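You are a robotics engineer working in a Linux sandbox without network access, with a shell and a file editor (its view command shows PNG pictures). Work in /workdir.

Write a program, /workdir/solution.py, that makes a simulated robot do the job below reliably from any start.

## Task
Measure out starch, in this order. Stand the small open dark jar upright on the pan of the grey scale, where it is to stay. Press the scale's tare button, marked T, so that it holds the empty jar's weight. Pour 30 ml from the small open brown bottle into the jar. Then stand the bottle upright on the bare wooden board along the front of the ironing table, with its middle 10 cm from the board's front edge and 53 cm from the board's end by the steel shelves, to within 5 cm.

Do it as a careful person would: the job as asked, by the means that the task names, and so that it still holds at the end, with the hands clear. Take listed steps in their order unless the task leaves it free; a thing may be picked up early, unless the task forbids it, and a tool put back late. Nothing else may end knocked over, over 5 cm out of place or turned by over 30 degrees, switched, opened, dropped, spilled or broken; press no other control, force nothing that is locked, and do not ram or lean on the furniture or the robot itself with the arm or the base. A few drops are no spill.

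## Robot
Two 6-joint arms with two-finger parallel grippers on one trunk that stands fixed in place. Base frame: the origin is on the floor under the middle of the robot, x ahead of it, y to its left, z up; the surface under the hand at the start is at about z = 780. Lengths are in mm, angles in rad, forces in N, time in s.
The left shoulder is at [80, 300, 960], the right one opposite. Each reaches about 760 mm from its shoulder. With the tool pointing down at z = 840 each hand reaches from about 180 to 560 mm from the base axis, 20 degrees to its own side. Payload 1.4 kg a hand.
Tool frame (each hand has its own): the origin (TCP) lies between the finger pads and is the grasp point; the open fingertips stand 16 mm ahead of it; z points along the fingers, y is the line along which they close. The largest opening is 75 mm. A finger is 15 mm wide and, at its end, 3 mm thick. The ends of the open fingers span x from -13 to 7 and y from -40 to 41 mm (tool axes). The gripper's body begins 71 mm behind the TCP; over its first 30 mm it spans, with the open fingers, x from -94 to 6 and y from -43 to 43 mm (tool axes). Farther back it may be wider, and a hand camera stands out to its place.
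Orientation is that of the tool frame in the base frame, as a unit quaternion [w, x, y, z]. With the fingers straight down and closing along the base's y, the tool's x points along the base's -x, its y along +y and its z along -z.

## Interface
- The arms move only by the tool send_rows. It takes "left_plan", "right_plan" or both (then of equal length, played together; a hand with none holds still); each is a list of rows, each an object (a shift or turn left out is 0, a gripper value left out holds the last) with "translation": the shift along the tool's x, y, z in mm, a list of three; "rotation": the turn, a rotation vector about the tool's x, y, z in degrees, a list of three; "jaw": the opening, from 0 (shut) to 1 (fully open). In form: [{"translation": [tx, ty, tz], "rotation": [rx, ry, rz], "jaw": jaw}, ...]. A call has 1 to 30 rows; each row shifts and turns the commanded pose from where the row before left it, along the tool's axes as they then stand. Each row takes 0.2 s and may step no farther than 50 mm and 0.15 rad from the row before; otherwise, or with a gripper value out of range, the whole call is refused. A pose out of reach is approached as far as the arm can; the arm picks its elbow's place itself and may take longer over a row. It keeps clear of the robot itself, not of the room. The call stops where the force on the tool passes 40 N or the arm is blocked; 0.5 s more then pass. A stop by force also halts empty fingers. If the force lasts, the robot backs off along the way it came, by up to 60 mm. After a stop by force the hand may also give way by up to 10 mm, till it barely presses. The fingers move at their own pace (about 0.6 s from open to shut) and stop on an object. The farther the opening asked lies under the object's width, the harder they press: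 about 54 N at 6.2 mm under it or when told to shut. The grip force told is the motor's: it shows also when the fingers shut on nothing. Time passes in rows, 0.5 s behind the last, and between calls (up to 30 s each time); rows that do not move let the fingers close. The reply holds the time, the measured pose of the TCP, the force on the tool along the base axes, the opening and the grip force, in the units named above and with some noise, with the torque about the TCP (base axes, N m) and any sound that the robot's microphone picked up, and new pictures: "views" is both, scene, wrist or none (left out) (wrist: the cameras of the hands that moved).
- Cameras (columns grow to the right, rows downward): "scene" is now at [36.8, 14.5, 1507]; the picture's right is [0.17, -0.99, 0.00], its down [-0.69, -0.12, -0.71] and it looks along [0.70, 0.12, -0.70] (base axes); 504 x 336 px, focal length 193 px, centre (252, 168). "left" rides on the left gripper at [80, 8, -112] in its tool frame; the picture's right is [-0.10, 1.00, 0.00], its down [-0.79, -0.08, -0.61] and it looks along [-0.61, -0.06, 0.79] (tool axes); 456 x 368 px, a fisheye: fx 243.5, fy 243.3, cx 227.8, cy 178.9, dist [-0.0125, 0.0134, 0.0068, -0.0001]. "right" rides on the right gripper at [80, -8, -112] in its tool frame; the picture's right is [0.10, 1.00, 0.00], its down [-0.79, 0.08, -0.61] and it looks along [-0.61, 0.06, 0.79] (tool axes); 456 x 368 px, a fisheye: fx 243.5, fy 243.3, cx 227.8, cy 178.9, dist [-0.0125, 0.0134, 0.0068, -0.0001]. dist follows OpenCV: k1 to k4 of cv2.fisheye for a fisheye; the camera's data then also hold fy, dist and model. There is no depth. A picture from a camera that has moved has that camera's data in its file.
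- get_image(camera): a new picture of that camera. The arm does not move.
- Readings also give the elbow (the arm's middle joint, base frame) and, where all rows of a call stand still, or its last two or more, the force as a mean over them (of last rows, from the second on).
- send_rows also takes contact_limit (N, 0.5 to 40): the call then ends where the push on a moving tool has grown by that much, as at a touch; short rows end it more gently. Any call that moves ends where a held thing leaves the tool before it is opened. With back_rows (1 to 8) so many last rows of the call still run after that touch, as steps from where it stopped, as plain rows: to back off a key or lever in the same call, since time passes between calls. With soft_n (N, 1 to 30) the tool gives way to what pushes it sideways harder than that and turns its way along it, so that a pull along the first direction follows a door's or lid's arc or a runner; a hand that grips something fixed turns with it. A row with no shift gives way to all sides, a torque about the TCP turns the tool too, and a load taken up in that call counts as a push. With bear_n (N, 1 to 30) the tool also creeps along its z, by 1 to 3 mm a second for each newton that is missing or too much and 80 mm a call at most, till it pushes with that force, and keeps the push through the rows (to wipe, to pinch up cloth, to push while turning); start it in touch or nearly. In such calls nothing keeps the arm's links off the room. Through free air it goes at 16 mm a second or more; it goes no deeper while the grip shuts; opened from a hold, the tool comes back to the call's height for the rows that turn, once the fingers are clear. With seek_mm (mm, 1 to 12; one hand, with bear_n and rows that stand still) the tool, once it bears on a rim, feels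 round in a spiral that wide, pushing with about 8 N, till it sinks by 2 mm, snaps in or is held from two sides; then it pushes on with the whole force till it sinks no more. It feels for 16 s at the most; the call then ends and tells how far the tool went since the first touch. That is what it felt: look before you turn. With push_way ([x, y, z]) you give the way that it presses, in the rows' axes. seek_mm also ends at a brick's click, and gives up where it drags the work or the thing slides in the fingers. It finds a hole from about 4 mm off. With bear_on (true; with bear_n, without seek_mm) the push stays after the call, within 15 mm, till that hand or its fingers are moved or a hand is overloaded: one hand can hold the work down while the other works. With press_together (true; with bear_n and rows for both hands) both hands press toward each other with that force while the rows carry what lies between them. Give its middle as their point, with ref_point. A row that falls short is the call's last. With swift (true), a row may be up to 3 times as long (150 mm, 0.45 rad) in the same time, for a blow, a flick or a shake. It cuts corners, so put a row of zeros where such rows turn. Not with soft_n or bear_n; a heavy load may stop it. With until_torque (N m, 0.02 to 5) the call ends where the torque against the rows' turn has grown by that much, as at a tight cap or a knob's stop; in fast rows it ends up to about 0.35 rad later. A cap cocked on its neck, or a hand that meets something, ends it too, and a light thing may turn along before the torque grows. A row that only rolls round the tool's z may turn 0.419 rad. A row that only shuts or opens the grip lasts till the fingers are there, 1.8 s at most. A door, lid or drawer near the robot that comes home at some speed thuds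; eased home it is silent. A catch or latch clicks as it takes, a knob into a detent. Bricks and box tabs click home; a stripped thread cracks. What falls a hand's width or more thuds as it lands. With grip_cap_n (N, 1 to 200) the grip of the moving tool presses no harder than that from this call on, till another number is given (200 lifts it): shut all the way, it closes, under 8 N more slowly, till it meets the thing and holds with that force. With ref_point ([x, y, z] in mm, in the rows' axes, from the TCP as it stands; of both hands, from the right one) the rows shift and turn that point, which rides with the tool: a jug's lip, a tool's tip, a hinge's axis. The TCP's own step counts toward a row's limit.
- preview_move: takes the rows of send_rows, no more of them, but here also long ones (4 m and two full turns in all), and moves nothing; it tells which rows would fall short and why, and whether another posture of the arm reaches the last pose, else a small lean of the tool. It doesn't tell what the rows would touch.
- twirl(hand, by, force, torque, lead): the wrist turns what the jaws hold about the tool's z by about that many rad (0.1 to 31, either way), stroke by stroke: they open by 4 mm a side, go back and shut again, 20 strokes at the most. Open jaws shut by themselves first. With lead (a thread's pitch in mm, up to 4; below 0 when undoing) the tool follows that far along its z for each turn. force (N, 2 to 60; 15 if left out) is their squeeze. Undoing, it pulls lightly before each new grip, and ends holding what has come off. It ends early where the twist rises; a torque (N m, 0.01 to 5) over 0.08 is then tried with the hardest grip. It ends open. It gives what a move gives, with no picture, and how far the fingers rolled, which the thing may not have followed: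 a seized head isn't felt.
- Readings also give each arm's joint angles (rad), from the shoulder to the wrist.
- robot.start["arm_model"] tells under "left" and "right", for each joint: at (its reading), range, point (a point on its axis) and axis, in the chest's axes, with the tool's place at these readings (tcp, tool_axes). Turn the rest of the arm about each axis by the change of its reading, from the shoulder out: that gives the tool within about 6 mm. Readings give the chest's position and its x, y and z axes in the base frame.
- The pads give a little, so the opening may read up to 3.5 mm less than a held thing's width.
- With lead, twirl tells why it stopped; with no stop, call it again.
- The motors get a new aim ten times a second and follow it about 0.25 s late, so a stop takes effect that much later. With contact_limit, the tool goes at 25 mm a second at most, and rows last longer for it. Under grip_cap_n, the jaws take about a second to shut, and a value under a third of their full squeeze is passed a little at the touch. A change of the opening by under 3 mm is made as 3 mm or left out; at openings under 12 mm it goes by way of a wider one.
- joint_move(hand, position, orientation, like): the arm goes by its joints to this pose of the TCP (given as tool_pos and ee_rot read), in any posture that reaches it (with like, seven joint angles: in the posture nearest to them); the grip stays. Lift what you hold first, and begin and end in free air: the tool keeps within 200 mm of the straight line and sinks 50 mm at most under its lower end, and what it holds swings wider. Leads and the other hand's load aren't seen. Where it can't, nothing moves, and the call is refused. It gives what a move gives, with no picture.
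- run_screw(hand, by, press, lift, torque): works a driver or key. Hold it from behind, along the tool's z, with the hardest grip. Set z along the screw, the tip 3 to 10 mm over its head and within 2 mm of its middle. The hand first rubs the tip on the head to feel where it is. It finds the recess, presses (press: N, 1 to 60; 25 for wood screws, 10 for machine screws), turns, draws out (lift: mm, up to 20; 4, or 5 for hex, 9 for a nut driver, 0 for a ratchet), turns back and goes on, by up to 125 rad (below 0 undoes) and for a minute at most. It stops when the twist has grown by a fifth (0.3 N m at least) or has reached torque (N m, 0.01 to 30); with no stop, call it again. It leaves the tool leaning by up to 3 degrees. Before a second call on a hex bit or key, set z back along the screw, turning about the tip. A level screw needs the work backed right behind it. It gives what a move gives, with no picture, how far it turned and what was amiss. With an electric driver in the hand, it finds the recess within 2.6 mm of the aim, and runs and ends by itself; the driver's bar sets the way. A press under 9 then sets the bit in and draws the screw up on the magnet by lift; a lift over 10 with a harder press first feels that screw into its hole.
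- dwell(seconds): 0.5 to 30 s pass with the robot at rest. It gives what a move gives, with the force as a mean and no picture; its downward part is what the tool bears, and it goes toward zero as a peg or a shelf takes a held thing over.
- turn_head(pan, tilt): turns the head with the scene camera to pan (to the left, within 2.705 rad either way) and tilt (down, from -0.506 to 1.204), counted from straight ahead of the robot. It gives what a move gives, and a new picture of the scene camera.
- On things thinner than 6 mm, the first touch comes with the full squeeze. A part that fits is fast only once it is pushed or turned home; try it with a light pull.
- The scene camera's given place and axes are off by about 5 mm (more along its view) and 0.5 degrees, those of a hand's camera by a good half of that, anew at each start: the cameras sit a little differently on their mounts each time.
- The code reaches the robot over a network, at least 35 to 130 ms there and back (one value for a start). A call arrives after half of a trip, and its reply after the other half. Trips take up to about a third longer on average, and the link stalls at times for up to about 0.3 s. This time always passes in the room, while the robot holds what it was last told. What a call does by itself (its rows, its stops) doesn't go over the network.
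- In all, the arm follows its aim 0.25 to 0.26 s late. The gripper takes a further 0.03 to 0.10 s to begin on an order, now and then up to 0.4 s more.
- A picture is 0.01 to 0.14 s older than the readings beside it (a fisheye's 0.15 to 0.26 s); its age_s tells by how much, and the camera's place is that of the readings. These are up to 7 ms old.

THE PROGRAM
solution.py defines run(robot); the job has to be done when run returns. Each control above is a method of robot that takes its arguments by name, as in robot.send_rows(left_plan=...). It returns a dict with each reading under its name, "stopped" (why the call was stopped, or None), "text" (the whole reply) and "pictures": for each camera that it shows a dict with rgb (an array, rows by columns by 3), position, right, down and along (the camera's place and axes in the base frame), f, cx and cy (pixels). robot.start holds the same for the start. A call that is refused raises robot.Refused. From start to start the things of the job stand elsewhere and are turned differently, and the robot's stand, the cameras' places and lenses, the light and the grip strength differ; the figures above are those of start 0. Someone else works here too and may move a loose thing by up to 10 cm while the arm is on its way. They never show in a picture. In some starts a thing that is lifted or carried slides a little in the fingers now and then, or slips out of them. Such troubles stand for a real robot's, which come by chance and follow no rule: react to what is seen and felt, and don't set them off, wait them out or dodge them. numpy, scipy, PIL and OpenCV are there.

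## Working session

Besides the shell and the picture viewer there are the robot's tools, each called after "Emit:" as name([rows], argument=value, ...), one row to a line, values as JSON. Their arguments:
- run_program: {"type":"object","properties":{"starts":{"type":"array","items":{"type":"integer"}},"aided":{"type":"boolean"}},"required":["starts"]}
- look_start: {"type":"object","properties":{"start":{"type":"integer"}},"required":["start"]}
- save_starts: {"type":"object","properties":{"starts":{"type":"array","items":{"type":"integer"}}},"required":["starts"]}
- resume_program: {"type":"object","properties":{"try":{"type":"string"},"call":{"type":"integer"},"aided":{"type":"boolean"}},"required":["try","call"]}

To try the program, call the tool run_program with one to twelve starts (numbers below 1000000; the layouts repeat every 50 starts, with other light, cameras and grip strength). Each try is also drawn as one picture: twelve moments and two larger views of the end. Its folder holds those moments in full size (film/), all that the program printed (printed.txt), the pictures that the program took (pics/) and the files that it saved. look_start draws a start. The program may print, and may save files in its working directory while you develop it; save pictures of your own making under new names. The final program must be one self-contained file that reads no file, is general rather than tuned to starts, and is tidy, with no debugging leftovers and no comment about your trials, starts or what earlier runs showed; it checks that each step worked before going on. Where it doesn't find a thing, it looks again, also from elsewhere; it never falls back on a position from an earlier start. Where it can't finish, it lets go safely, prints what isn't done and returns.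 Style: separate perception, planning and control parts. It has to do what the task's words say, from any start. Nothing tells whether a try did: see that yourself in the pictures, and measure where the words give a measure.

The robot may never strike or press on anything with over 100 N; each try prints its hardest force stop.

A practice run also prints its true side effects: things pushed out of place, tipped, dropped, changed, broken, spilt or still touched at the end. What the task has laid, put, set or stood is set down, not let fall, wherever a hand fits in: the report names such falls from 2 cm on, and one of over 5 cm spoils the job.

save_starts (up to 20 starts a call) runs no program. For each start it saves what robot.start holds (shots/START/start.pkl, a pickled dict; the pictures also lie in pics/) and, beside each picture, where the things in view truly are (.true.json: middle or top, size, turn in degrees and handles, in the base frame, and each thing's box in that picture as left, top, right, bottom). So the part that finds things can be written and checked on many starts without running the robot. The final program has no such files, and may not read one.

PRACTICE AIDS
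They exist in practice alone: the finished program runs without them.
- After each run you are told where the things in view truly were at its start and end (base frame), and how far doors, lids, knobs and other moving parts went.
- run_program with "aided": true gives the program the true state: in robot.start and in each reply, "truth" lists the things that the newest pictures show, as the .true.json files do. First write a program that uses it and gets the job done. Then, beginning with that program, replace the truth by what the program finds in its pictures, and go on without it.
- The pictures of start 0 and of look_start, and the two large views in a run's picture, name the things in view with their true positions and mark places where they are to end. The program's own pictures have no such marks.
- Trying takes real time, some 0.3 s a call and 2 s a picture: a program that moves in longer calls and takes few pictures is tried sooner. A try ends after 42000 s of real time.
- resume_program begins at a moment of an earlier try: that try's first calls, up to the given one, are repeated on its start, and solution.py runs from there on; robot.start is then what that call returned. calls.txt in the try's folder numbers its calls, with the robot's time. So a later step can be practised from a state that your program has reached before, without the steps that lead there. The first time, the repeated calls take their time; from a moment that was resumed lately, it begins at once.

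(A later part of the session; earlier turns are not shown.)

```bash
cd /workdir && cat src/b2_find.py
```

```text
def level_shifts(reach, step):
    return grid((reach, step), (reach, step), (0, 1))


def board_edges(eye):
    deep, long = Board.depth, Board.length
    ends = [edges_along([[0, y, 0], [deep, y, 0]], eye, 8.0) for y in (0, -long)]
    sides = [edges_along([[x, 0, 0], [x, -long, 0]], eye, 16.0) for x in (0, deep)]
    return np.concatenate(ends + sides)


def find_board(view):
    """The bare board, by its front edge, its ends and the edge of the cloth behind it."""
    poses = [Pose(np.array([300.0 + x, 650.0 + y, TABLE_Z]), turn(UP * heading))
             for x, y, heading in grid((105, 105), (210, 105), (rad(10.1), rad(1.25)))]
    guesses = search(view, board_edges, poses, level_shifts(49, 7), 1.5, 5, 15.0)
    pose, score = best_of(fit_edges(view, board_edges, guess, [15, 15, 0, 0, 0, 0.03], (4, 3, 2)) for guess in guesses)
    return Board(pose.p[:2], np.arctan2(pose.R[1, 0], pose.R[0, 0])), score


def mirrored(corners):
    """A polyline across the scale, from its left half."""
    return [*corners, *([x, -y, z] for x, y, z in corners[::-1])]


PAN_LINE = mirrored([[PAN_HALF[0], 0, 0], [*PAN_HALF, 0], [-PAN_HALF[0], PAN_HALF[1], 0]])
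BODY_LINE = mirrored([[-128, BODY_HALF, -21], [BODY_FRONT, BODY_HALF, -64], [BODY_FRONT, BODY_HALF, -92]])
DISPLAY_LINE = mirrored([[153, 0, 311], [153, 87, 311], [142, 87, 213]])


def scale_edges(eye):
    return np.concatenate([edges_along(line, eye, 10.0) for line in (PAN_LINE, BODY_LINE, DISPLAY_LINE)])


def find_scale(view, board):
    """The scale, which stands with its front feet on the board and its rear ones on the padded cloth."""
    lean = turn([0.0, -rad(3.0), 0.0])
    poses = [Pose(board.spot(370.0 + x, 700.0 + y) + UP * PAN_HEIGHT, turn(UP * (board.heading + heading)) @ lean)
             for x, y, heading in grid((110, 110), (440, 110), (rad(20.1), rad(4.0)))]
    guesses = search(view, scale_edges, poses, level_shifts(50, 10), 2.0, 3, 25.0)
    return best_of(fit_edges(view, scale_edges, guess, [20, 20, 1.5, 0.003, 0.01, 0.07], (5, 3, 2, 2)) for guess in guesses)


def fit_vessel(view, vessel, guess, spread, spacing, reaches):
    """Fit a vessel's outline, turning it about its middle."""
    middle = standing(0.0, 0.0, vessel.height / 2)
    pose, score = fit_edges(view, lambda eye: vessel_edges(vessel, eye + middle.p, spacing) - [middle.p, 0 * UP],
                            guess @ middle, spread, reaches)
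    return pose @ middle.inverse(), score


# How much redder and bluer than the board's wood each vessel looks, in tone against green.
TINTS = {JAR: (-0.04, 0.17), BOTTLE: (0.08, -0.05)}


def far_outlines(view, vessel, cells, count):
    """Poses and agreements of the places, on cells 100 mm wide, that look most like a vessel's outline."""
    def model(eye):
        return vessel_edges(vessel, eye, 5.0, mouth=False)

    guesses = search(view, model, cells, level_shifts(48, 4) @ cells[0].R.T, 0.9, count, 25.0)
    return [(pose, float(agreement(view, *view.trace(pose, model(pose.local(view.pose.p)))))) for pose in guesses]


def find_on_table(view, vessel, board):
    """A vessel standing on or just behind the board, by its outline and its colour."""
    wood = np.median(sample(view.tone, view.project(board.spot(110, 550) + grid((80, 10), (350, 10), (0, 1)))), axis=0)
    skin = rings([(vessel.radius, z) for z in np.linspace(8.0, 0.66 * vessel.height, 6)], 36)

    def merit(pose, score):
        facing = unit(skin[:, :2]) @ unit(pose.local(view.pose.p)[:2]) > 0.7
        red, green, blue = sample(view.tone, view.project(pose.apply(skin[facing]))).mean(axis=0) - wood
        off_colour = np.hypot(*np.subtract((red - green, blue - green), TINTS[vessel]))
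        return score - 2.0 * max(off_colour - 0.06, 0.0) - 0.5 * max(green + 0.25, 0.0)

    cells = [standing(*board.spot(x, y)) for x in range(50, 400, 100) for y in range(90, 1000, 100)]
    return best_of((pose, merit(pose, score)) for pose, score in far_outlines(view, vessel, cells, 24))


def find_on_pan(view, vessel, scale):
    cells = [scale @ standing(x, y, 0.0) for x in (-48.0, 48.0) for y in (-96.0, 0.0, 96.0)]
    return best_of(far_outlines(view, vessel, cells, 1))


def close_look(view, vessel, guess, reach, lean=0.07):
    """Pose and agreement of a vessel near a guess, from a hand's camera."""
    middle = guess.apply(UP * vessel.height / 2)
    look = unit(middle - view.pose.p)
    across = unit(np.cross(look, view.pose.R[:, 1]))
    step = np.linalg.norm(middle - view.pose.p) / 100.0
    shifts = grid((reach, step), (reach, step), (min(reach, 18.0), 3.5 * step)) @ [across, np.cross(look, across), look]
    guesses = search(view, lambda eye: vessel_edges(vessel, eye, 4.5), [guess], shifts, 1.6, 4, 3.8 * step)
    return best_of(fit_vessel(view, vessel, g, [10, 10, 10, lean, lean, 0], 2.5, (6, 4, 3, 2, 2)) for g in guesses)


def find_button(view, scale):
    """The tare button, a dark disc on the scale's sloping front; the pose's z points into the scale."""
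    def model(eye):
        return circle_edges(TARE_RADIUS, 0.0, eye, 1.0)

    guess = scale @ Pose(TARE_AT, turn_onto(UP, TARE_PUSH))
    shifts = grid((45, 1.2), (45, 1.2), (15, 15)) @ guess.R.T
    fits = [fit_edges(view, model, pose, [5, 5, 12, 0, 0, 0], (3, 2, 2)) for pose in search(view, model, [guess], shifts, 1.2, 3, 10.0)]

    def shade(pose, radius):
        return np.median(sample(view.tone, view.project(pose.apply(rings([(radius, 0.0)], 24)))))

    return best_of(fit for fit in fits if shade(fit[0], 0.8 * TARE_RADIUS) < shade(fit[0], 1.7 * TARE_RADIUS) - 0.2)


# The display's characters as strokes, in mm from the left end of the base line.
STROKES = {
    "0": "9 20.3 5.5 18.5 3.8 13.5 3.8 8.5 5.5 3.5 9 1.7 12.8 3.5 14.5 8.5 14.5 13.5 12.8 18.5 9 20.3",
    "1": "4 16 9.8 20 9.8 1.8 4 1.8 15.5 1.8",
    "2": "3.5 16.5 5 19 9 20.3 13 19 14.3 15.5 12.5 12 5 5.5 3.3 1.9 15 1.9",
    "3": "3.5 17 5 19.3 9 20.3 13 19.2 14 16 12.5 12.8 8.5 11.2 12.8 10 14.6 6.3 13 2.8 9 1.6 5 2.6 3.2 5",
    "4": "12.5 1.9 12.5 20 2.5 6.3 16 6.3",
    "5": "14 20.1 4.8 20.1 4 11.5 9.5 13 13.5 11.3 14.7 7.2 13 3 9 1.6 5 2.6 3.3 4.5",
    "6": "14 18 10 20.3 5.5 18.5 3.6 11 5 3.5 9.5 1.6 13.3 3 14.7 7.2 13.3 11.3 9.5 12.8 4.5 10",
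    "g": "15.3 13 9 15.5 5 13.8 3.6 8.7 5 3.6 9 2 15.3 4.5 15.3 15.5 15.3 0 13.5 -4 9.5 -5.2 5 -3.8",
}
ADVANCE = {" ": 8.0, "g": 20.0}
DIGIT_ADVANCE, STROKE_WIDTH = 17.8, 4.6
DISPLAY_STEP = 5


def lettering(text):
    """A line of the display at one pixel a millimetre, blurred as the camera sees it."""
    fine = 8
    advances = [ADVANCE.get(character, DIGIT_ADVANCE) for character in text]
    image = np.zeros((34 * fine, 84 * fine), np.float32)
    for character, left in zip(text, 42.0 - sum(advances) / 2 + np.cumsum([0.0, *advances])):
        if character in STROKES:
            stroke = np.array(STROKES[character].split(), float).reshape(-1, 2) * [1, -1] + [left, 24.5]
            cv2.polylines(image, [np.round(stroke * fine).astype(np.int32)], False, 1.0, round(STROKE_WIDTH * fine))
    return cv2.GaussianBlur(cv2.resize(image, (84, 34), interpolation=cv2.INTER_AREA), (0, 0), 1.1)


class Display:
    """Reads the scale's display in pictures that are all taken from one place."""

    def __init__(self, view, scale):
        guess = search(view, scale_edges, [scale], level_shifts(24, 4), 1.5, 1, 1.0)[0]
        scale = fit_edges(view, scale_edges, guess, [20, 20, 1.5, 0.003, 0.01, 0.05], (4, 3, 2, 2))[0]
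        down, right = np.mgrid[-34:22, -56:57]
        face = DISPLAY_AT - right[..., None] * np.array([0.0, 1.0, 0.0]) - down[..., None] * DISPLAY_UP
        self.pixels = view.project(scale.apply(face))
        self.lines = {grams: lettering(f"{grams} g") for grams in range(0, 70, DISPLAY_STEP)}

    def matches(self, picture):
        face = sample(np.asarray(picture["rgb"])[..., 0].astype(np.float32), self.pixels, cv2.INTER_CUBIC)
        return {grams: cv2.matchTemplate(face, line, cv2.TM_CCOEFF_NORMED).max() for grams, line in self.lines.items()}

    def read(self, picture):
        """The grams shown, or None where the display cannot be made out."""
        grams, score = best_of(self.matches(picture).items())
        return grams if score > 0.75 else None
```

```bash
cd /workdir && cat src/c_plan.py src/d_ctrl.py
```

```text
# ======================================================================================
# Planning
# ======================================================================================

class Kinematics:
    """Closed-form kinematics of one arm: a turning base, three pitch joints, a swing and a roll."""

    def __init__(self, model, chest):
        used = [i for i, (low, high) in enumerate(model["range"]) if high > low]
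        self.zero = np.array(model["at"])[used]
        self.limits = np.array(model["range"])[used]
        points = np.array(model["point"])[used] + chest
        axes = unit(np.array(model["axis"])[used])
        tool = Pose(np.array(model["tcp"]) + chest, Rotation.from_matrix(np.array(model["tool_axes"]).T).as_matrix())
        wrist = points[5] + axes[5] * ((points[4] - points[5]) @ axes[5])
        ahead = np.cross(axes[1], UP)
        links = np.diff([points[1], points[2], points[3], wrist], axis=0)
        self.root = np.array([points[0, 0], points[0, 1], points[1, 2]])
        self.shoulder_ahead = (points[1] - self.root) @ ahead
        self.lengths = np.hypot(links @ ahead, links[:, 2])
        self.wrist = tool.local(wrist)
        self.signs = np.sign([axes[0, 2], 1, 1, 1, axes[4] @ ahead, axes[5] @ tool.axis])
        self.home = self._solve(tool)[0]

    def _solve(self, pose):
        wrist = pose.apply(self.wrist)
        heading = np.arctan2(wrist[1] - self.root[1], wrist[0] - self.root[0])
        ahead = level(heading)
        aside = np.array([-ahead[1], ahead[0], 0.0])
        dip = np.arctan2(-pose.axis[2], pose.axis @ ahead)
        swing = np.arcsin(np.clip(pose.axis @ aside, -1.0, 1.0))
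        swing_axis = ahead * np.sin(dip) + UP * np.cos(dip)
        roll = np.arctan2(pose.R[:, 1] @ swing_axis, -pose.R[:, 0] @ swing_axis)
        upper, fore, last = self.lengths
        knuckle = wrist - last * (ahead * np.cos(dip) - UP * np.sin(dip))
        shoulder = self.root + self.shoulder_ahead * ahead
        reach = knuckle - shoulder
        span = np.hypot(reach @ ahead, reach[2])
        bend = np.arccos(np.clip((span ** 2 - upper ** 2 - fore ** 2) / (2 * upper * fore), -1.0, 1.0))
        rise = np.arctan2(reach[2], reach @ ahead) + np.arctan2(fore * np.sin(bend), upper + fore * np.cos(bend))
        elbow = shoulder + upper * (ahead * np.cos(rise) + UP * np.sin(rise))
        angles = np.array([heading, -rise, bend, dip + rise - bend, swing, roll])
        return angles, upper + fore - span, (elbow, knuckle, wrist, swing_axis)

    def posture(self, pose):
        return self._solve(pose)[0]

    def room(self, pose):
        """How far a pose lies inside the reach (degrees to a joint's end, or mm of arm to spare), and balls
        (x, y, z, radius) that cover the forearm and wrist there."""
        angles, spare, (elbow, knuckle, wrist, swing_axis) = self._solve(pose)
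        readings = self.zero + self.signs * (angles - self.home)
        slack = np.degrees(np.minimum(readings - self.limits[:, 0], self.limits[:, 1] - readings)).min()
        balls = [[*(elbow + (knuckle - elbow) * share), 38.0] for share in np.linspace(0.0, 1.0, 6)]
        balls += [[*wrist, 36.0], [*(wrist + 50.0 * swing_axis), 38.0], [*((wrist + knuckle) / 2), 36.0]]
        return min(slack, spare), np.array(balls)

    def pose(self, angles):
        heading, droop, bend, cock, swing, roll = angles
        ahead = level(heading)
        wrist = self.root + self.shoulder_ahead * ahead
        for length, dip in zip(self.lengths, np.cumsum([droop, bend, cock])):
            wrist = wrist + length * (ahead * np.cos(dip) - UP * np.sin(dip))
        R = aim(heading, droop + bend + cock) @ turn([-swing, 0.0, 0.0]) @ turn([0.0, 0.0, roll])
        return Pose(wrist - R @ self.wrist, R)

    def heading_to(self, point):
        return np.arctan2(point[1] - self.root[1], point[0] - self.root[0])


def hand_balls(gap):
    """Balls (x, y, z, radius) in the tool frame that cover the fingers, the body and the camera."""
    balls = []
    for z in np.linspace(-65.0, 14.0, 7):
        share = (16.0 - z) / 81.0
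        far = np.interp(z, [-60, -50, -30, 0, 16], [-98, -75, -48, -20, -13])
        thick = 1.5 + 11.0 * share
        for x in np.linspace(far + thick, 6.0 - thick, 2 + int(4 * share)):
            balls += [[x, side * (gap / 2 + thick), z, thick] for side in (-1, 1)]
    for z, half in ((-80.0, max(45.0, gap / 2 + 27.0)), (-100.0, 45.0)):
        balls += [[x, y, z, 11.0] for x in np.linspace(-88.0, -4.0, 6) for y in np.linspace(10 - half, half - 10, 6)]
    balls += [[-44.0, 0.0, z, 31.0] for z in np.linspace(-125.0, -200.0, 4)]
    balls += [[x, 0.0, -125.0, 9.0] for x in np.linspace(-5.0, 60.0, 5)]
    balls += [[83.0, y, -121.0, 18.0] for y in (-8.0, 8.0)]
    return np.array(balls)


def box_distance(points, low, high):
    out = np.maximum(np.asarray(low) - points, points - np.asarray(high))
    return np.linalg.norm(np.maximum(out, 0.0), axis=1) + np.minimum(out.max(axis=1), 0.0)


def vessel_distance(points, vessel, pose):
    local = pose.local(points)
    out = np.column_stack([np.hypot(local[:, 0], local[:, 1]) - vessel.radius, local[:, 2] - vessel.height])
    return np.linalg.norm(np.maximum(out, 0.0), axis=1) + np.minimum(out.max(axis=1), 0.0)


class Room:
    """What is known of the workplace, and how near a set of balls comes to it."""

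    def __init__(self, board, scale, vessels):
        self.board, self.scale, self.vessels = board, scale, dict(vessels)

    def with_vessel(self, vessel, pose):
        return Room(self.board, self.scale, {**self.vessels, vessel: pose})

    def gap_round(self, vessel, pose):
        skin = pose.apply(vessel.surface())
        return self.clearance(np.column_stack([skin, np.zeros(len(skin))]), vessel)

    def clearance(self, balls, skip=None):
        """The least gap to the furniture and to the vessels but one."""
        points, far = balls[:, :3], 3000.0
        on_board, on_scale = self.board.pose.local(points), self.scale.local(points)
        beside = self.board.pose.local(self.scale.p)[1] - 220.0
        gaps = [
            box_distance(points, [-far, -405.0, 835.0], [162.0, 405.0, 895.0]),
            box_distance(on_board, [self.board.depth, -far, -far], [far, far, 12.0]),
            box_distance(on_board, [self.board.depth, -far, -far], [far, beside, 170.0]),
            box_distance(on_board, [100.0, 15.0, -far], [far, far, far]),
            box_distance(on_scale, [105.0, -110.0, -far], [far, 110.0, 330.0]),
        ]
        slope = (on_scale - TARE_AT) @ -TARE_PUSH
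        body = np.maximum(box_distance(on_scale, [BODY_FRONT, -BODY_HALF, -far], [far, BODY_HALF, -14.0]), slope)
        pan = box_distance(on_scale, [*-PAN_HALF, -14.0], [*PAN_HALF, 0.0])
        gaps += [body, pan, box_distance(on_board, [0.0, -far, -far], [far, far, 0.0])]
        gaps += [vessel_distance(points, v, pose) for v, pose in self.vessels.items() if v is not skip]
        return float((np.min(gaps, axis=0) - balls[:, 3]).min())


@dataclass(frozen=True)
class Load:
    """A held vessel and its pose in the tool frame."""
    vessel: Vessel
    pose: Pose


def side_hold(vessel, pitch_degrees, height, flipped=False):
    """A vessel held by its sides. Flipped, the camera is above and the palm clear of the mouth."""
    R = aim(0.0, rad(pitch_degrees)) @ turn(UP * np.pi * flipped)
    return Load(vessel, Pose(UP * height, R).inverse())


PLAIN_HOLDS = {vessel: [side_hold(vessel, pitch, height) for pitch in (60, 70, 50, 80, 42)]
               for vessel, height in ((JAR, 42.0), (BOTTLE, 48.0))}
PAN_HOLDS = [side_hold(JAR, pitch, 42.0) for pitch in (45, 52, 39)]
POURING_HOLD = side_hold(BOTTLE, 52, 43.0, flipped=True)


@dataclass(frozen=True)
class Grip:
    """A hold, the heading of the line along which the fingers close, and the margin that this leaves the arm."""
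    load: Load
    heading: float
    margin: float = -np.inf

    def tool_pose(self, foot):
        tool = self.load.pose.inverse()
        spin = self.heading - np.arctan2(tool.R[1, 1], tool.R[0, 1])
        return Pose(foot.p, turn_onto(UP, foot.axis) @ turn(UP * spin)) @ tool


def safest(options):
    return max(options, key=lambda option: option.margin)


STANDOFF = 95.0
LIFT = 35.0
LEAST_ROOM = 5.0
LEAST_GAP = 7.0
FAIR_MARGIN = 6.0


def margin_of(slack, gap):
    """One figure for room in the joints and gap to the surroundings; below 0 a pose is not to be used."""
    return min(2.0 * (slack - LEAST_ROOM), gap - LEAST_GAP, 14.0) + 0.05 * min(slack, 40.0) + 0.02 * min(gap, 40.0)


class Planner:
    """Poses and paths for one arm."""

    def __init__(self, kinematics):
        self.kin = kinematics
        self.open_hand, self.full_hand = hand_balls(75.0), hand_balls(49.0)

    def margins(self, room, pose, load=None, skip=None):
        """Room in the joints and gap to the surroundings at a pose."""
        slack, arm = self.kin.room(pose)
        if slack < 0.0:
            return slack, -np.inf
        hand = self.full_hand if load else self.open_hand
        gap = room.clearance(np.vstack([arm, np.column_stack([pose.apply(hand[:, :3]), hand[:, 3]])]), load.vessel if load else skip)
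        return slack, min(gap, room.gap_round(load.vessel, pose @ load.pose)) if load else gap

    def rated(self, room, foot, grip):
        """A grip with the margin for reaching, closing and lifting it (or lowering, opening and leaving)."""
        at, margin = grip.tool_pose(foot), np.inf
        for pose in (at, at.backed(STANDOFF), at.backed(STANDOFF / 2), at.shifted(UP * LIFT)):
            if margin >= 0.0:
                margin = min(margin, margin_of(*self.margins(room, pose, skip=grip.load.vessel)))
        return replace(grip, margin=margin)

    def best_grip(self, room, foot, load):
        return safest(self.rated(room, foot, Grip(load, heading)) for heading in rad(np.arange(0.0, 360.0, 7.5)))

    def sweep(self, start, goal, count):
        """Poses from start to goal with all joints moving evenly."""
        first, last = self.kin.posture(start), self.kin.posture(goal)
        return [self.kin.pose(first + (last - first) * share) for share in np.linspace(0.0, 1.0, count)]

    def route(self, room, start, goal, load=None, skip=None, most_tilt=np.pi):
        """The poses to sweep through on the way to a goal: straight there if that is clear, else over the top."""
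        def raised(pose, by):
            for inward in (0.0, 40.0, 80.0, 120.0):
                high = pose.shifted(UP * by - inward * level(self.kin.heading_to(pose.p)))
                if self.kin.room(high)[0] >= LEAST_ROOM:
                    return high
            return pose

        def least_gap(stops):
            least = np.inf
            for a, b in zip(stops, stops[1:]):
                for pose in self.sweep(a, b, 12):
                    if load and angle_between((pose @ load.pose).axis, UP) > most_tilt:
                        return -np.inf
                    allowance = max(0.0, 18.0 - 0.25 * min(start.gap_to(pose)[0], goal.gap_to(pose)[0]))
                    least = min(least, self.margins(room, pose, load, skip)[1] + allowance)
            return least

        best = (-np.inf, None)
        for top in (0.0, 880.0, 920.0, 960.0, 1000.0, 1040.0, 1080.0):
            stops = [start] + [raised(end, top - end.p[2]) for end in (start, goal) if top > end.p[2] + 10.0] + [goal]
            best = max(best, (least_gap(stops), stops), key=lambda entry: entry[0])
            if best[0] >= 28.0:
                break
        if best[0] < LEAST_GAP:
            raise Trouble("there is no clear way for the arm")
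        return best[1][1:]


# The lip is kept low over the jar's rim, as near as the bottle's shoulder allows at each tilt.
CARRY_TILT, AIM_TILT, MOST_TILT = rad(52.0), rad(72.0), rad(106.0)
LIP_HEIGHTS = (rad([52.0, 70.0, 80.0, 90.0]), [62.0, 19.0, 12.0, 10.0])
LIP_BEFORE = 8.0


@dataclass(frozen=True)
class Pour:
    """The tool's pose for each tilt of the held bottle, with the lip kept over the jar's mouth.

    side is where round the bottle's mouth the lip lies; heading is the way that the mouth points."""
    load: Load
    side: float
    heading: float
    mouth: np.ndarray
    margin: float = -np.inf

    def tool_pose(self, tilt):
        axis = self.load.pose.axis
        ahead = unit(UP - axis * axis[2])
        spout = ahead * np.cos(self.side) + np.cross(axis, ahead) * np.sin(self.side)
        axis_now = level(self.heading) * np.sin(tilt) + UP * np.cos(tilt)
        spout_now = level(self.heading) * np.cos(tilt) - UP * np.sin(tilt)
        R = (np.column_stack([spout_now, np.cross(axis_now, spout_now), axis_now])
             @ np.column_stack([spout, np.cross(axis, spout), axis]).T)
        lip = self.load.pose.p + axis * BOTTLE.height + spout * BOTTLE.mouth
        return Pose(self.mouth + UP * np.interp(tilt, *LIP_HEIGHTS) - level(self.heading) * LIP_BEFORE - R @ lip, R)


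def plan_pour(planner, room, load):
    """The way of pouring that keeps the hand farthest from the jar and the joints from their ends."""
    jar = room.vessels[JAR]

    def rated(pour):
        poses = [pour.tool_pose(tilt) for tilt in (CARRY_TILT, AIM_TILT, rad(86.0), rad(100.0))]
        return replace(pour, margin=min(margin_of(*planner.margins(room, pose, skip=BOTTLE)) for pose in poses))

    return safest(rated(Pour(load, -rad(side), planner.kin.heading_to(jar.p) - rad(offset), jar.apply(UP * JAR.height)))
                  for side in range(20, 71, 10) for offset in range(70, 131, 10))


def plan_pan_spot(planner, room):
    """A place near the pan's middle where the jar can be set down and poured into, and the holds that get it there."""
    options = []
    for share in np.linspace(0.0, 1.0, 6):
        spot = room.scale @ standing(-70.0 * share, -50.0 * share, 0.0)
        grips = [planner.best_grip(room, spot, hold) for hold in PAN_HOLDS]
        margin = min(safest(grips).margin, plan_pour(planner, room.with_vessel(JAR, spot), POURING_HOLD).margin)
        options.append((min(margin, 2 * FAIR_MARGIN), spot, [g.load for g in grips if g.margin >= min(margin, FAIR_MARGIN)]))
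    margin, spot, holds = max(options, key=lambda option: option[0])
    if margin < 0.0:
        raise Trouble("the scale stands out of reach")
    return spot, holds


@dataclass(frozen=True)
class Carry:
    """Which hand takes a vessel and how, and where it sets it down, if it does."""
    hand: str
    grip: Grip
    to: Pose
    margin: float


def free_spots(room, vessel, near):
    """Places on the bare board between the arms that have room for a vessel, the nearest to a point first."""
    spots = [standing(x, y) for x in range(330, 500, 20) for y in range(-10, 240, 30)]
    spots = [spot for spot in spots if 50.0 < room.board.pose.local(spot.p)[0] < Board.depth - 50.0
             and room.gap_round(vessel, spot.shifted(UP * 60.0)) > 35.0]
    return sorted(spots, key=lambda spot: np.linalg.norm(spot.p - near))


def plain_grips(planners, room, vessel):
    """Every (hand, grip) in which a vessel can be taken from where it stands."""
    grips = [(hand, planner.best_grip(room, room.vessels[vessel], hold))
             for hand, planner in planners.items() for hold in PLAIN_HOLDS[vessel]]
    return [(hand, grip) for hand, grip in grips if grip.margin >= 0.0]


def plan_carry(planners, room, grips, to):
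    """The first of some grips that sets a vessel down at a place with a fair margin, else the safest."""
    carries = [Carry(None, None, to, -np.inf)]
    for hand, grip in sorted(grips, key=lambda entry: -min(entry[1].margin, 2 * FAIR_MARGIN)):
        if carries[-1].margin < min(grip.margin, 2 * FAIR_MARGIN):
            carries.append(Carry(hand, grip, to, min(grip.margin, planners[hand].best_grip(room, to, grip.load).margin)))
    return safest(carries)


def plan_fetch(planners, room, hand, holds):
    """The next carry on a vessel's way into a hand: that hand's own grip, or first a move to where it can reach."""
    vessel = holds[0].vessel

    def grip_at(foot):
        return safest(planners[hand].best_grip(room, foot, hold) for hold in holds)

    direct = grip_at(room.vessels[vessel])
    best = Carry(hand, direct, None, direct.margin)
    if direct.margin < FAIR_MARGIN:
        grips = plain_grips(planners, room, vessel)
        for spot in free_spots(room, vessel, np.array([410.0, 90.0, TABLE_Z]))[:30]:
            onward = grip_at(spot).margin
            if onward > max(best.margin, direct.margin + 3.0, 0.0):
                relay = plan_carry(planners, room, grips, spot)
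                if min(relay.margin, onward) > max(best.margin, direct.margin + 3.0):
                    best = replace(relay, margin=min(relay.margin, onward))
            if best.margin >= 2 * FAIR_MARGIN:
                break
    return best


def plan_rest(planner, room, load, wish):
    """Where a held vessel can be set down: at the wished place if the arm gets there, else as near as may be."""
    close = [wish.shifted(level(heading) * distance) for distance in (10.0, 18.0) for heading in rad([0.0, 45.0, -45.0, 90.0])]
    best = (-np.inf, None)
    for spot in [wish, *close, *free_spots(room, load.vessel, wish.p)]:
        if room.gap_round(load.vessel, spot.shifted(UP * 60.0)) > 12.0:
            best = max(best, (planner.best_grip(room, spot, load).margin, spot), key=lambda entry: entry[0])
        if best[0] >= FAIR_MARGIN:
            break
    if best[0] < 0.0:
        raise Trouble(f"there is no place to set the {load.vessel.name} down")
    return best[1]


# ======================================================================================
# Control
# ======================================================================================

ROWS_PER_CALL = 30


class Hand:
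    """One arm and its gripper. All moves are sent as steps from the pose that was last measured."""

    def __init__(self, robot, name):
        self.robot, self.name = robot, name
        self.plan = Planner(Kinematics(robot.start["arm_model"][name], np.array(robot.start["chest position"])))
        self.load = None
        self._read(robot.start)

    def _read(self, reply):
        w, x, y, z = reply[self.name + "_ee_rot"]
        self.pose = Pose(np.array(reply[self.name + "_tool_pos"], float), Rotation.from_quat([x, y, z, w]).as_matrix())
        self.force = np.array(reply[self.name + "_wrist_force"], float)
        self.gap = reply[self.name + "_finger_gap"]
        self.stopped = reply["stopped"]
        self.reply = reply

    def _send(self, rows, **options):
        self._read(self.robot.send_rows(**{self.name + "_plan": rows}, **options))

    def follow(self, poses, **options):
        """One row from each pose to the next."""
        steps = [a.inverse() @ b for a, b in zip(poses, poses[1:])]
        self._send([{"translation": s.p.tolist(), "rotation": np.degrees(turn_vector(s.R)).tolist()} for s in steps], **options)

    def _play(self, path, speed, **options):
        """Follow a finely sampled path at up to speed mm/s, easing in and out. False if the arm was stopped."""
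        lengths = [max(d, 250.0 * a) for d, a in (one.gap_to(other) for one, other in zip(path, path[1:]))]
        along = np.concatenate([[0.0], np.cumsum(lengths) + 1e-6 * np.arange(1, len(path))])
        step = min(0.2 * speed, 33.0)
        calls = int(along[-1] // (step * (ROWS_PER_CALL - 6))) + 1
        for begin, end in zip(*(np.linspace(0.0, along[-1], calls + 1)[i:] for i in (0, 1))):
            count = int(np.ceil((end - begin) / step)) + (3 if end - begin > step else 0)
            pace = np.minimum(np.minimum(np.arange(1, count + 1), np.arange(count, 0, -1)), 4.0)
            places = np.interp(begin + (end - begin) * np.cumsum([0.0, *pace]) / pace.sum(), along, np.arange(len(path)))
            index = np.minimum(places.astype(int), len(path) - 2)
            self.follow([path[i].toward(path[i + 1], place - i) for i, place in zip(index, places)], **options)
            if self.stopped:
                return False
        return True

    def line(self, goal, speed=80.0, **options):
        return self._play([self.pose, goal], speed, **options)

    def settle(self, goal, within=2.0, tries=3):
        """Take out what the soft joints have left between the tool and its goal."""
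        for _ in range(tries):
            distance, angle = self.pose.gap_to(goal)
            if (distance < within and angle < rad(0.8)) or not self.line(goal):
                break

    def reach(self, goal, speed=80.0, within=2.0):
        if not self.line(goal, speed):
            raise Trouble(f"the {self.name} arm was stopped: {self.stopped}")
        self.settle(goal, within)

    def travel(self, room, goal, skip=None, within=3.0):
        full = self.load is not None and self.load.vessel is BOTTLE
        for stop in self.plan.route(room, self.pose, goal, self.load, skip, POUR_TILTS[0] + rad(3.0) if full else np.pi):
            if not self._play(self.plan.sweep(self.pose, stop, 40), 80.0 if self.load else 160.0):
                raise Trouble(f"the {self.name} arm was stopped: {self.stopped}")
        self.settle(goal, within)

    def jaws(self, opening, **options):
        self._send([{"jaw": opening}] + [{}] * 3, **options)

    def wait(self, seconds):
        self._read(self.robot.dwell(seconds=seconds))
```

```bash
cd /workdir && cat dev/common.py dev/t22.py dev/x1.py dev/x2.py dev/x3.py dev/mk2.sh dev/pv.py; cat solution.py | tail -20
```

```text
import sys,pickle,glob,json,time
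for f in ['a_head']+sorted(g[7:-3] for g in glob.glob('../src/b*.py'))+['c_plan']: exec(open(f'../src/{f}.py').read())
from zoom import sheet
import cam
np.set_printoptions(precision=1,suppress=True,linewidth=170)
NAME={JAR:'small dark jar',BOTTLE:'brown starch bottle'}
def scale_of(T):
    p=T['laundry scale pan']; return Pose(np.array(p['top']),turn(UP*rad(p['yaw']+90))@turn([0,-rad(T['laundry scale']['tilt']),0]))
def draw(view,items,box=None,k=3,g=.6,text=''):
    a=view.rgb.copy(); a[view.clear==0]*=[1,.75,.75]
    if box is None: box=(0,0,a.shape[1],a.shape[0])
    x0,y0,x1,y1=[int(v) for v in box]; a=np.pad(a,((300,300),(300,300),(0,0)))[y0+300:y1+300,x0+300:x1+300]
    a=((np.clip(cv2.resize(a,None,fx=k,fy=k,interpolation=cv2.INTER_CUBIC),0,255)/255.)**g*255).astype('u1')
    for px,col in items:
        for p in (px-[x0,y0]+.5)*k-.5: cv2.circle(a,(int(round(p[0]*8)),int(round(p[1]*8))),8,col,-1,cv2.LINE_AA,3)
    cv2.putText(a,text,(3,12),0,.42,(255,255,0)); return a
def around(px,h): c=(px.min(0)+px.max(0))/2; return (*(c-h),*(c+h))
def hand_view(e):
    v=View(e['pic']); tool=Pose(*e['pose'])
    for s in(-1,1): v.hide(tool.apply(finger_outline(e['gap'],s)))
    return v
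def scenes(starts=range(30),surveys=True):
    for s in starts: yield s,cam.shot(s)['pictures']['scene'],cam.truth(s)
    if surveys:
        for s in(0,9,13,17): yield s,pickle.load(open(f'../runs/005_start{s}/log.pkl','rb'))[0]['pic'],cam.truth(s)
def surveys(k=0):
    for f in sorted(glob.glob('../runs/008_start*/surveys.pkl')):
        s=int(f.split('start')[1].split('/')[0]); yield s,pickle.load(open(f,'rb'))[k],cam.truth(s%50)
    if k==0: yield from scenes([],True)
def scatter(x,y,cols,w=520,h=400,text=''):
    a=np.full((h,w,3),255,'u1'); x0,x1,y0,y1=x.min(),x.max()+1e-9,y.min(),y.max()+1e-9
    for t in np.linspace(0,1,6):
        cv2.putText(a,'%.2f'%(x0+t*(x1-x0)),(int(30+t*(w-70)),h-4),0,.4,(0,0,0)); cv2.putText(a,'%.2f'%(y0+t*(y1-y0)),(0,int(h-25-t*(h-45))),0,.4,(0,0,0))
    for p,q,c in zip(x,y,cols): cv2.circle(a,(int(45+(p-x0)/(x1-x0)*(w-70)),int(h-28-(q-y0)/(y1-y0)*(h-45))),2,c,-1)
    cv2.putText(a,text,(60,12),0,.45,(0,0,255)); return a
from common import *
st=cam.shot(0); P={n:Planner(Kinematics(st['arm_model'][n],np.array(st['chest position']))) for n in('left','right')}
PARK={n:Pose(np.array([280,s*440,1030.]),aim(s*rad(35),rad(70))) for n,s in(('left',1),('right',-1))}
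def go(n,room,a,b,load=None,tilt=np.pi):
    try: return len(P[n].route(room,a,b,load,None,tilt))
    except Trouble: return 'NOWAY'
def carry(room,c,to,out):
    V=c.grip.load.vessel; at=c.grip.tool_pose(room.vessels[V]); r=[go(c.hand,room,PARK[c.hand],at.backed(STANDOFF))]
    out.append('%s:%s p%.0f m%.0f'%(V.name[0],c.hand[0],np.degrees(np.arcsin(-at.axis[2])),c.grip.margin))
    if to is not None:
        g=P[c.hand].best_grip(room,to,c.grip.load); b=g.tool_pose(to); r.append(go(c.hand,room,at.shifted(UP*LIFT),b.shifted(UP*LIFT),g.load,rad(55))); room=room.with_vessel(V,to)
        r.append(go(c.hand,room,b.backed(STANDOFF),PARK[c.hand])); out.append('->(%.0f,%.0f) m%.0f'%(*to.p[:2],g.margin))
    if 'NOWAY' in r: out.append(str(r))
    return room,at
def trial(room):
    out=[]; spot,holds=plan_pan_spot(P['right'],room); out.append('pan%.0f'%room.scale.local(spot.p)[0])
    for k in range(3):
        c=plan_fetch(P,room,'right',holds)
        if c.margin<0: return out+['FAIL jar']
        room,_=carry(room,c,c.to or spot,out)
        if c.to is None: break
    for k in range(3):
        c=plan_fetch(P,room,'right',[POURING_HOLD])
        if c.margin<0: return out+['FAIL bottle']
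        room,at=carry(room,c,c.to,out)
        if c.to is None: break
    pour=plan_pour(P['right'],room,POURING_HOLD); out.append('pour %.0f %.0f m%.0f %s'%(np.degrees(pour.side),np.degrees(pour.heading),pour.margin,go('right',room,at.shifted(UP*LIFT),pour.tool_pose(CARRY_TILT),POURING_HOLD,rad(55))))
    goal=standing(*room.board.spot(100,530)); r=plan_rest(P['right'],room,POURING_HOLD,goal); d=np.linalg.norm(r.p-goal.p)
    out.append('rest %.0f %s'%(d,go('right',room,pour.tool_pose(CARRY_TILT),P['right'].best_grip(room,r,POURING_HOLD).tool_pose(r).shifted(UP*LIFT),POURING_HOLD,rad(55)))); room=room.with_vessel(BOTTLE,r)
    if d>20:
        c=plan_carry(P,room,plain_grips(P,room,BOTTLE),goal)
        if c.margin<0: return out+['FAIL goal']
        carry(room,c,goal,out)
    return out
def room_of(T):
    b=T['bare front board']['top']; return Room(Board(np.array([b[0]-140,b[1]+630.]),0.),scale_of(T),{V:standing(*T[NAME[V]]['centre'][:2]) for V in(JAR,BOTTLE)})
if __name__=='__main__':
  for s in range(int(sys.argv[1]),30,2):
    t=time.time(); print(s,' '.join(trial(room_of(cam.truth(s)))),'%.0fs'%(time.time()-t),flush=True)
np.set_printoptions(precision=1,suppress=True,linewidth=170)
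import pickle
def things(r): return {t['name']:t for t in r.get('truth',[])}
def room_of(T):
    b=T['bare front board']['top']; board=Board(np.array([b[0]-140,b[1]+630.]),0.)
    p=T['laundry scale pan']; scale=Pose(np.array(p['top']),turn(UP*rad(p['yaw']+90))@turn([0,-rad(T['laundry scale']['tilt']),0]))
    return Room(board,scale,{JAR:standing(*T['small dark jar']['centre'][:2]),BOTTLE:standing(*T['brown starch bottle']['centre'][:2])})
NAME={JAR:'small dark jar',BOTTLE:'brown starch bottle'}
LOG=[]
def snap(robot,cam,tag,hand=None):
    r=robot.get_image(camera=cam); T=things(r)
    LOG.append(dict(tag=tag,cam=cam,pic=r['pictures'][cam],truth=T,pose=(hand.pose.p,hand.pose.R) if hand else None,gap=hand.gap if hand else None))
    print('snap',len(LOG)-1,tag,cam,{k:(T[v]['centre'],T[v]['tilt']) for k,v in (('jar',NAME[JAR]),('bot',NAME[BOTTLE])) if v in T}); return T
def log(h,tag): print(h.name[0],tag,'t',h.reply['time'],h.pose.p,'F',h.force,'gap',h.gap,h.reply[h.name+'_finger_force'],h.stopped or '', [l for l in h.reply['text'].split('\n') if 'sound' in l or 'reach' in l])
def pick(robot,h,room,v,styles):
    sc,g=h.plan.best_grip(room,v,room.vessels[v],styles); at=g.tool_pose(room.vessels[v])
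    h.travel(room,at.backed(STANDOFF)); log(h,'pre'); T=snap(robot,h.name,'pre '+v.name,h)
    if NAME[v] in T:
        c=T[NAME[v]]['centre']
        if np.hypot(*(room.vessels[v].p[:2]-c[:2]))>10:
            print('MOVED'); room.vessels[v]=standing(*c[:2]); return pick(robot,h,room,v,styles)
    h.reach(at.backed(45)); snap(robot,h.name,'near '+v.name,h)
    h.reach(at); log(h,'at'); snap(robot,h.name,'at '+v.name,h)
    h.jaws(0.0,grip_cap_n=200); log(h,'shut'); h.load=Load(v,h.pose.inverse()@room.vessels[v]); snap(robot,h.name,'shut '+v.name,h)
    h.reach(h.pose.shifted(UP*LIFT),40); log(h,'lifted'); snap(robot,h.name,'held '+v.name,h)
    return g
def place(robot,h,room,foot,g):
    v=h.load.vessel; sc,g=h.plan.best_grip(room,v,foot,[g]); at=g.tool_pose(foot)
    h.travel(room,at.shifted(UP*LIFT)); log(h,'over'); snap(robot,h.name,'over '+v.name,h)
    h.line(at.shifted(UP*16),40); log(h,'down')
    for i in range(12):
        z=h.pose.p[2]; h.line(h.pose.shifted(-UP*4),20); log(h,'  step')
        if i>1 and z-h.pose.p[2]<0.7: break
    h.jaws(1.0); h.load=None; room.vessels[v]=foot; log(h,'open'); snap(robot,h.name,'left '+v.name,h)
    h.reach(h.pose.backed(STANDOFF)); T=snap(robot,h.name,'after '+v.name,h)
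    c=T[NAME[v]]['centre']; room.vessels[v]=standing(c[0],c[1],c[2]-v.height/2)
def run(robot):
    try: job(robot)
    finally: pickle.dump(LOG,open('log.pkl','wb'))
def job(robot):
    L,R=Hand(robot,'left'),Hand(robot,'right'); room=room_of(things(robot.start))
    park={L:Pose(np.array([300,420,1030.]),aim(rad(26),rad(70))),R:Pose(np.array([300,-420,1030.]),aim(rad(-26),rad(70)))}
    for h in (L,R):
        h.line(h.pose.shifted(UP*80)); h.travel(room,park[h])
    robot.turn_head(pan=0.1,tilt=0.9); snap(robot,'scene','survey')
    g=pick(robot,R,room,JAR,[Grip(rad(p),44) for p in(45,40)])
    place(robot,R,room,standing(*room.scale.apply([-55,-40,0])),g)
    h=R; z=room.scale.R@TARE_PUSH; at=Pose(room.scale.apply(TARE_AT)-16*z,aim(np.arctan2(z[1],z[0]),-np.arcsin(z[2])))
    h.travel(room,at.backed(70)); snap(robot,'right','tare70',h); h.jaws(0.0); snap(robot,'right','tare70shut',h); snap(robot,'scene','before tare')
    h.reach(at.backed(20)); snap(robot,'right','tare20',h)
    for i in range(9):
        h.line(h.pose.backed(-4),20); log(h,'  press')
    snap(robot,'right','tare0',h)
    h.reach(at.backed(70)); h.jaws(1.0); snap(robot,'scene','after tare'); h.travel(room,park[R])
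    g=pick(robot,L,room,BOTTLE,[Grip(rad(p),48) for p in(60,70,50)])
    spot=Pose(room.board.spot(125,530),np.eye(3)); place(robot,L,room,spot,g)
    L.travel(room,park[L]); snap(robot,'scene','staged')
    g=pick(robot,R,room,BOTTLE,[Grip(rad(52),43,True)])
    pour=plan_pour(R.plan,room,R.load); print(np.degrees([pour.side,pour.heading]))
    R.travel(room,pour.tool_pose(rad(52)).shifted(UP*40)); snap(robot,'right','prepour',R)
    R.reach(pour.tool_pose(rad(55))); snap(robot,'right','pour55',R); snap(robot,'scene','pour55')
    pic=robot.start['pictures']['scene']; d=unit(room.scale.apply(DISPLAY_AT)-[30,0,1495]); want=unit(np.array([175/pic['f'],-110/pic['f'],1]))
    def res(x):
        al=np.array([np.cos(x[1])*np.cos(x[0]),np.cos(x[1])*np.sin(x[0]),-np.sin(x[1])]); ri=np.array([np.sin(x[0]),-np.cos(x[0]),0]); return np.array([d@ri,d@np.cross(al,ri),d@al])-want
    x=least_squares(res,[.5,.9]).x; print('head',x); robot.turn_head(pan=float(x[0]),tilt=float(min(x[1],1.2)))
    last=55
    for t in (60,64,67,70,*range(71,91)):
        R.follow([pour.tool_pose(rad(a)) for a in np.linspace(last,t,3)]); last=t; log(R,f'tilt {t} '+'%.2f'%(np.degrees(angle_between((R.pose@R.load.pose).axis,UP))))
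        snap(robot,'scene',f'pour{t}a',R); R.wait(2.5); snap(robot,'scene',f'pour{t}b',R)
        if t%4==0: T=snap(robot,'right',f'pour{t}',R)
    R.follow([pour.tool_pose(rad(a)) for a in np.linspace(last,55,9)]); snap(robot,'scene','poured')
    R.reach(pour.tool_pose(rad(52)).shifted(UP*40))
    place(robot,R,room,spot,g)
    R.travel(room,park[R]); robot.turn_head(pan=0.1,tilt=0.9); snap(robot,'scene','end'); print('END')

np.set_printoptions(precision=1,suppress=True,linewidth=170)
import pickle
def things(r): return {t['name']:t for t in r.get('truth',[])}
NAME={JAR:'small dark jar',BOTTLE:'brown starch bottle'}
LOG=[]
def snap(robot,cam,tag,hand=None):
    r=robot.get_image(camera=cam); T=things(r)
    LOG.append(dict(tag=tag,cam=cam,pic=r['pictures'][cam],truth=T,pose=(hand.pose.p,hand.pose.R) if hand else None,gap=hand.gap if hand else None)); return T
def run(robot):
    try: job(robot)
    finally: pickle.dump(LOG,open('log.pkl','wb'))
def job(robot):

    robot.start.setdefault('arm_model',MODEL)
    R=Hand(robot,'right'); T=snap(robot,'scene','first')
    b=T['bare front board']['top']; board=Board(np.array([b[0]-140,b[1]+630.]),0.)
    p=T['laundry scale pan']; scale=Pose(np.array(p['top']),turn(UP*rad(p['yaw']+90))@turn([0,-rad(T['laundry scale']['tilt']),0]))
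    jar=Pose(np.array(T[NAME[JAR]]['centre'])-34*scale.axis,scale.R); spot=standing(*T[NAME[BOTTLE]]['centre'][:2])
    room=Room(board,scale,{JAR:jar,BOTTLE:spot}); R.load=Load(BOTTLE,R.pose.inverse()@spot); start=R.pose
    R.reach(R.pose.shifted(UP*LIFT),40)
    pour=plan_pour(R.plan,room,R.load)
    R.travel(room,pour.tool_pose(rad(52)).shifted(UP*50))
    pic=LOG[0]['pic']; d=unit(room.scale.apply(DISPLAY_AT)-[30,0,1495]); want=unit(np.array([175/pic['f'],-110/pic['f'],1]))
    def res(x):
        al=np.array([np.cos(x[1])*np.cos(x[0]),np.cos(x[1])*np.sin(x[0]),-np.sin(x[1])]); ri=np.array([np.sin(x[0]),-np.cos(x[0]),0]); return np.array([d@ri,d@np.cross(al,ri),d@al])-want
    x=least_squares(res,[.5,.9]).x; robot.turn_head(pan=float(x[0]),tilt=float(min(x[1],1.2)))
    R.reach(pour.tool_pose(rad(72)).shifted(UP*15),40)
    T=snap(robot,'right','high',R); err=np.array(T[NAME[BOTTLE]]['centre'])-(R.pose@R.load.pose).apply(UP*49); print('err',err,T[NAME[BOTTLE]]['tilt'])
    pour=replace(pour,lip=jar.apply(UP*68)+UP*ABOVE-level(pour.heading)*BEFORE-err)
    R.reach(pour.tool_pose(rad(76)),20,1.0); last=76
    def report(t):
        T=snap(robot,'right',f'pour{t}',R); b=R.pose@R.load.pose; sp=unit(-UP+b.axis*b.axis[2]); j=np.array(T[NAME[JAR]]['centre'])
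        lip=np.array(T[NAME[BOTTLE]]['centre'])+49*b.axis+12*sp-(j+34*scale.axis)
        print(t,T[NAME[BOTTLE]]['tilt'],'lip',lip@np.column_stack([level(pour.heading),level(pour.heading+np.pi/2),UP]),'jar',j,'t',R.reply['time'])
    report(76)
    for t,rows,wait,look in PLAN:
        R.follow([pour.tool_pose(rad(a)) for a in np.linspace(last,t,rows+1)]); last=t
        if wait: R.wait(wait)
        if 'w' in look: report(t)
        if 's' in look: snap(robot,'scene',f'pour{t}',R)
    R.follow([pour.tool_pose(rad(a)) for a in np.linspace(last,74,BACK+1)]); report(74)
    R.reach(pour.tool_pose(rad(72)).shifted(UP*25),40); R.reach(pour.tool_pose(rad(52)).shifted(UP*50),40); snap(robot,'scene','poured'); snap(robot,'right','poured',R)
    R.travel(room,start.shifted(UP*LIFT)); R.line(start.shifted(UP*2),20); R.jaws(1.0); R.line(R.pose.backed(STANDOFF))

import pickle
def run(robot):
    L,R=Hand(robot,'left'),Hand(robot,'right'); LOG=[]
    park={L:Pose(np.array([280,440,1030.]),aim(rad(35),rad(70))),R:Pose(np.array([280,-440,1030.]),aim(rad(-35),rad(70)))}
    for h in (L,R):
        h.line(h.pose.shifted(UP*80)); h._play(h.plan.sweep(h.pose,park[h],40),160)
    for pan,tilt in ((0.1,0.9),(0.55,0.75),(-0.45,0.6)):
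        LOG.append(robot.turn_head(pan=pan,tilt=tilt)['pictures']['scene'])
    pickle.dump(LOG,open('surveys.pkl','wb'))
cd /workdir; (cat src/a_head.py src/c_plan.py src/d_ctrl.py dev/model0.py dev/x2.py; echo "$1") > solution.py
import sys,pickle,numpy as np,cv2
from disp import *
r=sys.argv[1]; L=pickle.load(open(r+'/log.pkl','rb')); S=scale_of(truth(int(r.split('start')[1])%50)); ims=[]
D={e['tag']:rect(e['pic'],S,1.25) for e in L if e['cam']=='scene'}
for e in L:
    if e['cam']=='right' and e['tag'] not in ('high','pour76','pour78'):
        a=((e['pic']['rgb']/255.)**.7*255).astype('u1')
        a=cv2.resize(np.ascontiguousarray(a[0:220,130:410]),None,fx=1.4,fy=1.4,interpolation=cv2.INTER_CUBIC); cv2.putText(a,f"{e['tag']}",(10,14),0,.5,(255,255,0))
        if e['tag'] in D: a[-50:,:120]=D[e['tag']][:50]
        ims.append(a)
sheet(ims,4,'../v/a.png')
                raise Trouble(f"the {self.name} arm was stopped: {self.stopped}")
        self.settle(goal, within)

    def jaws(self, opening, **options):
        self._send([{"jaw": opening}] + [{}] * 3, **options)

    def wait(self, seconds):
        self._read(self.robot.dwell(seconds=seconds))



import pickle
def run(robot):
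    L,R=Hand(robot,'left'),Hand(robot,'right'); LOG=[]
    park={L:Pose(np.array([280,440,1030.]),aim(rad(35),rad(70))),R:Pose(np.array([280,-440,1030.]),aim(rad(-35),rad(70)))}
    for h in (L,R):
        h.line(h.pose.shifted(UP*80)); h._play(h.plan.sweep(h.pose,park[h],40),160)
    for pan,tilt in ((0.1,0.9),(0.55,0.75),(-0.45,0.6)):
        LOG.append(robot.turn_head(pan=pan,tilt=tilt)['pictures']['scene'])
    pickle.dump(LOG,open('surveys.pkl','wb'))
```

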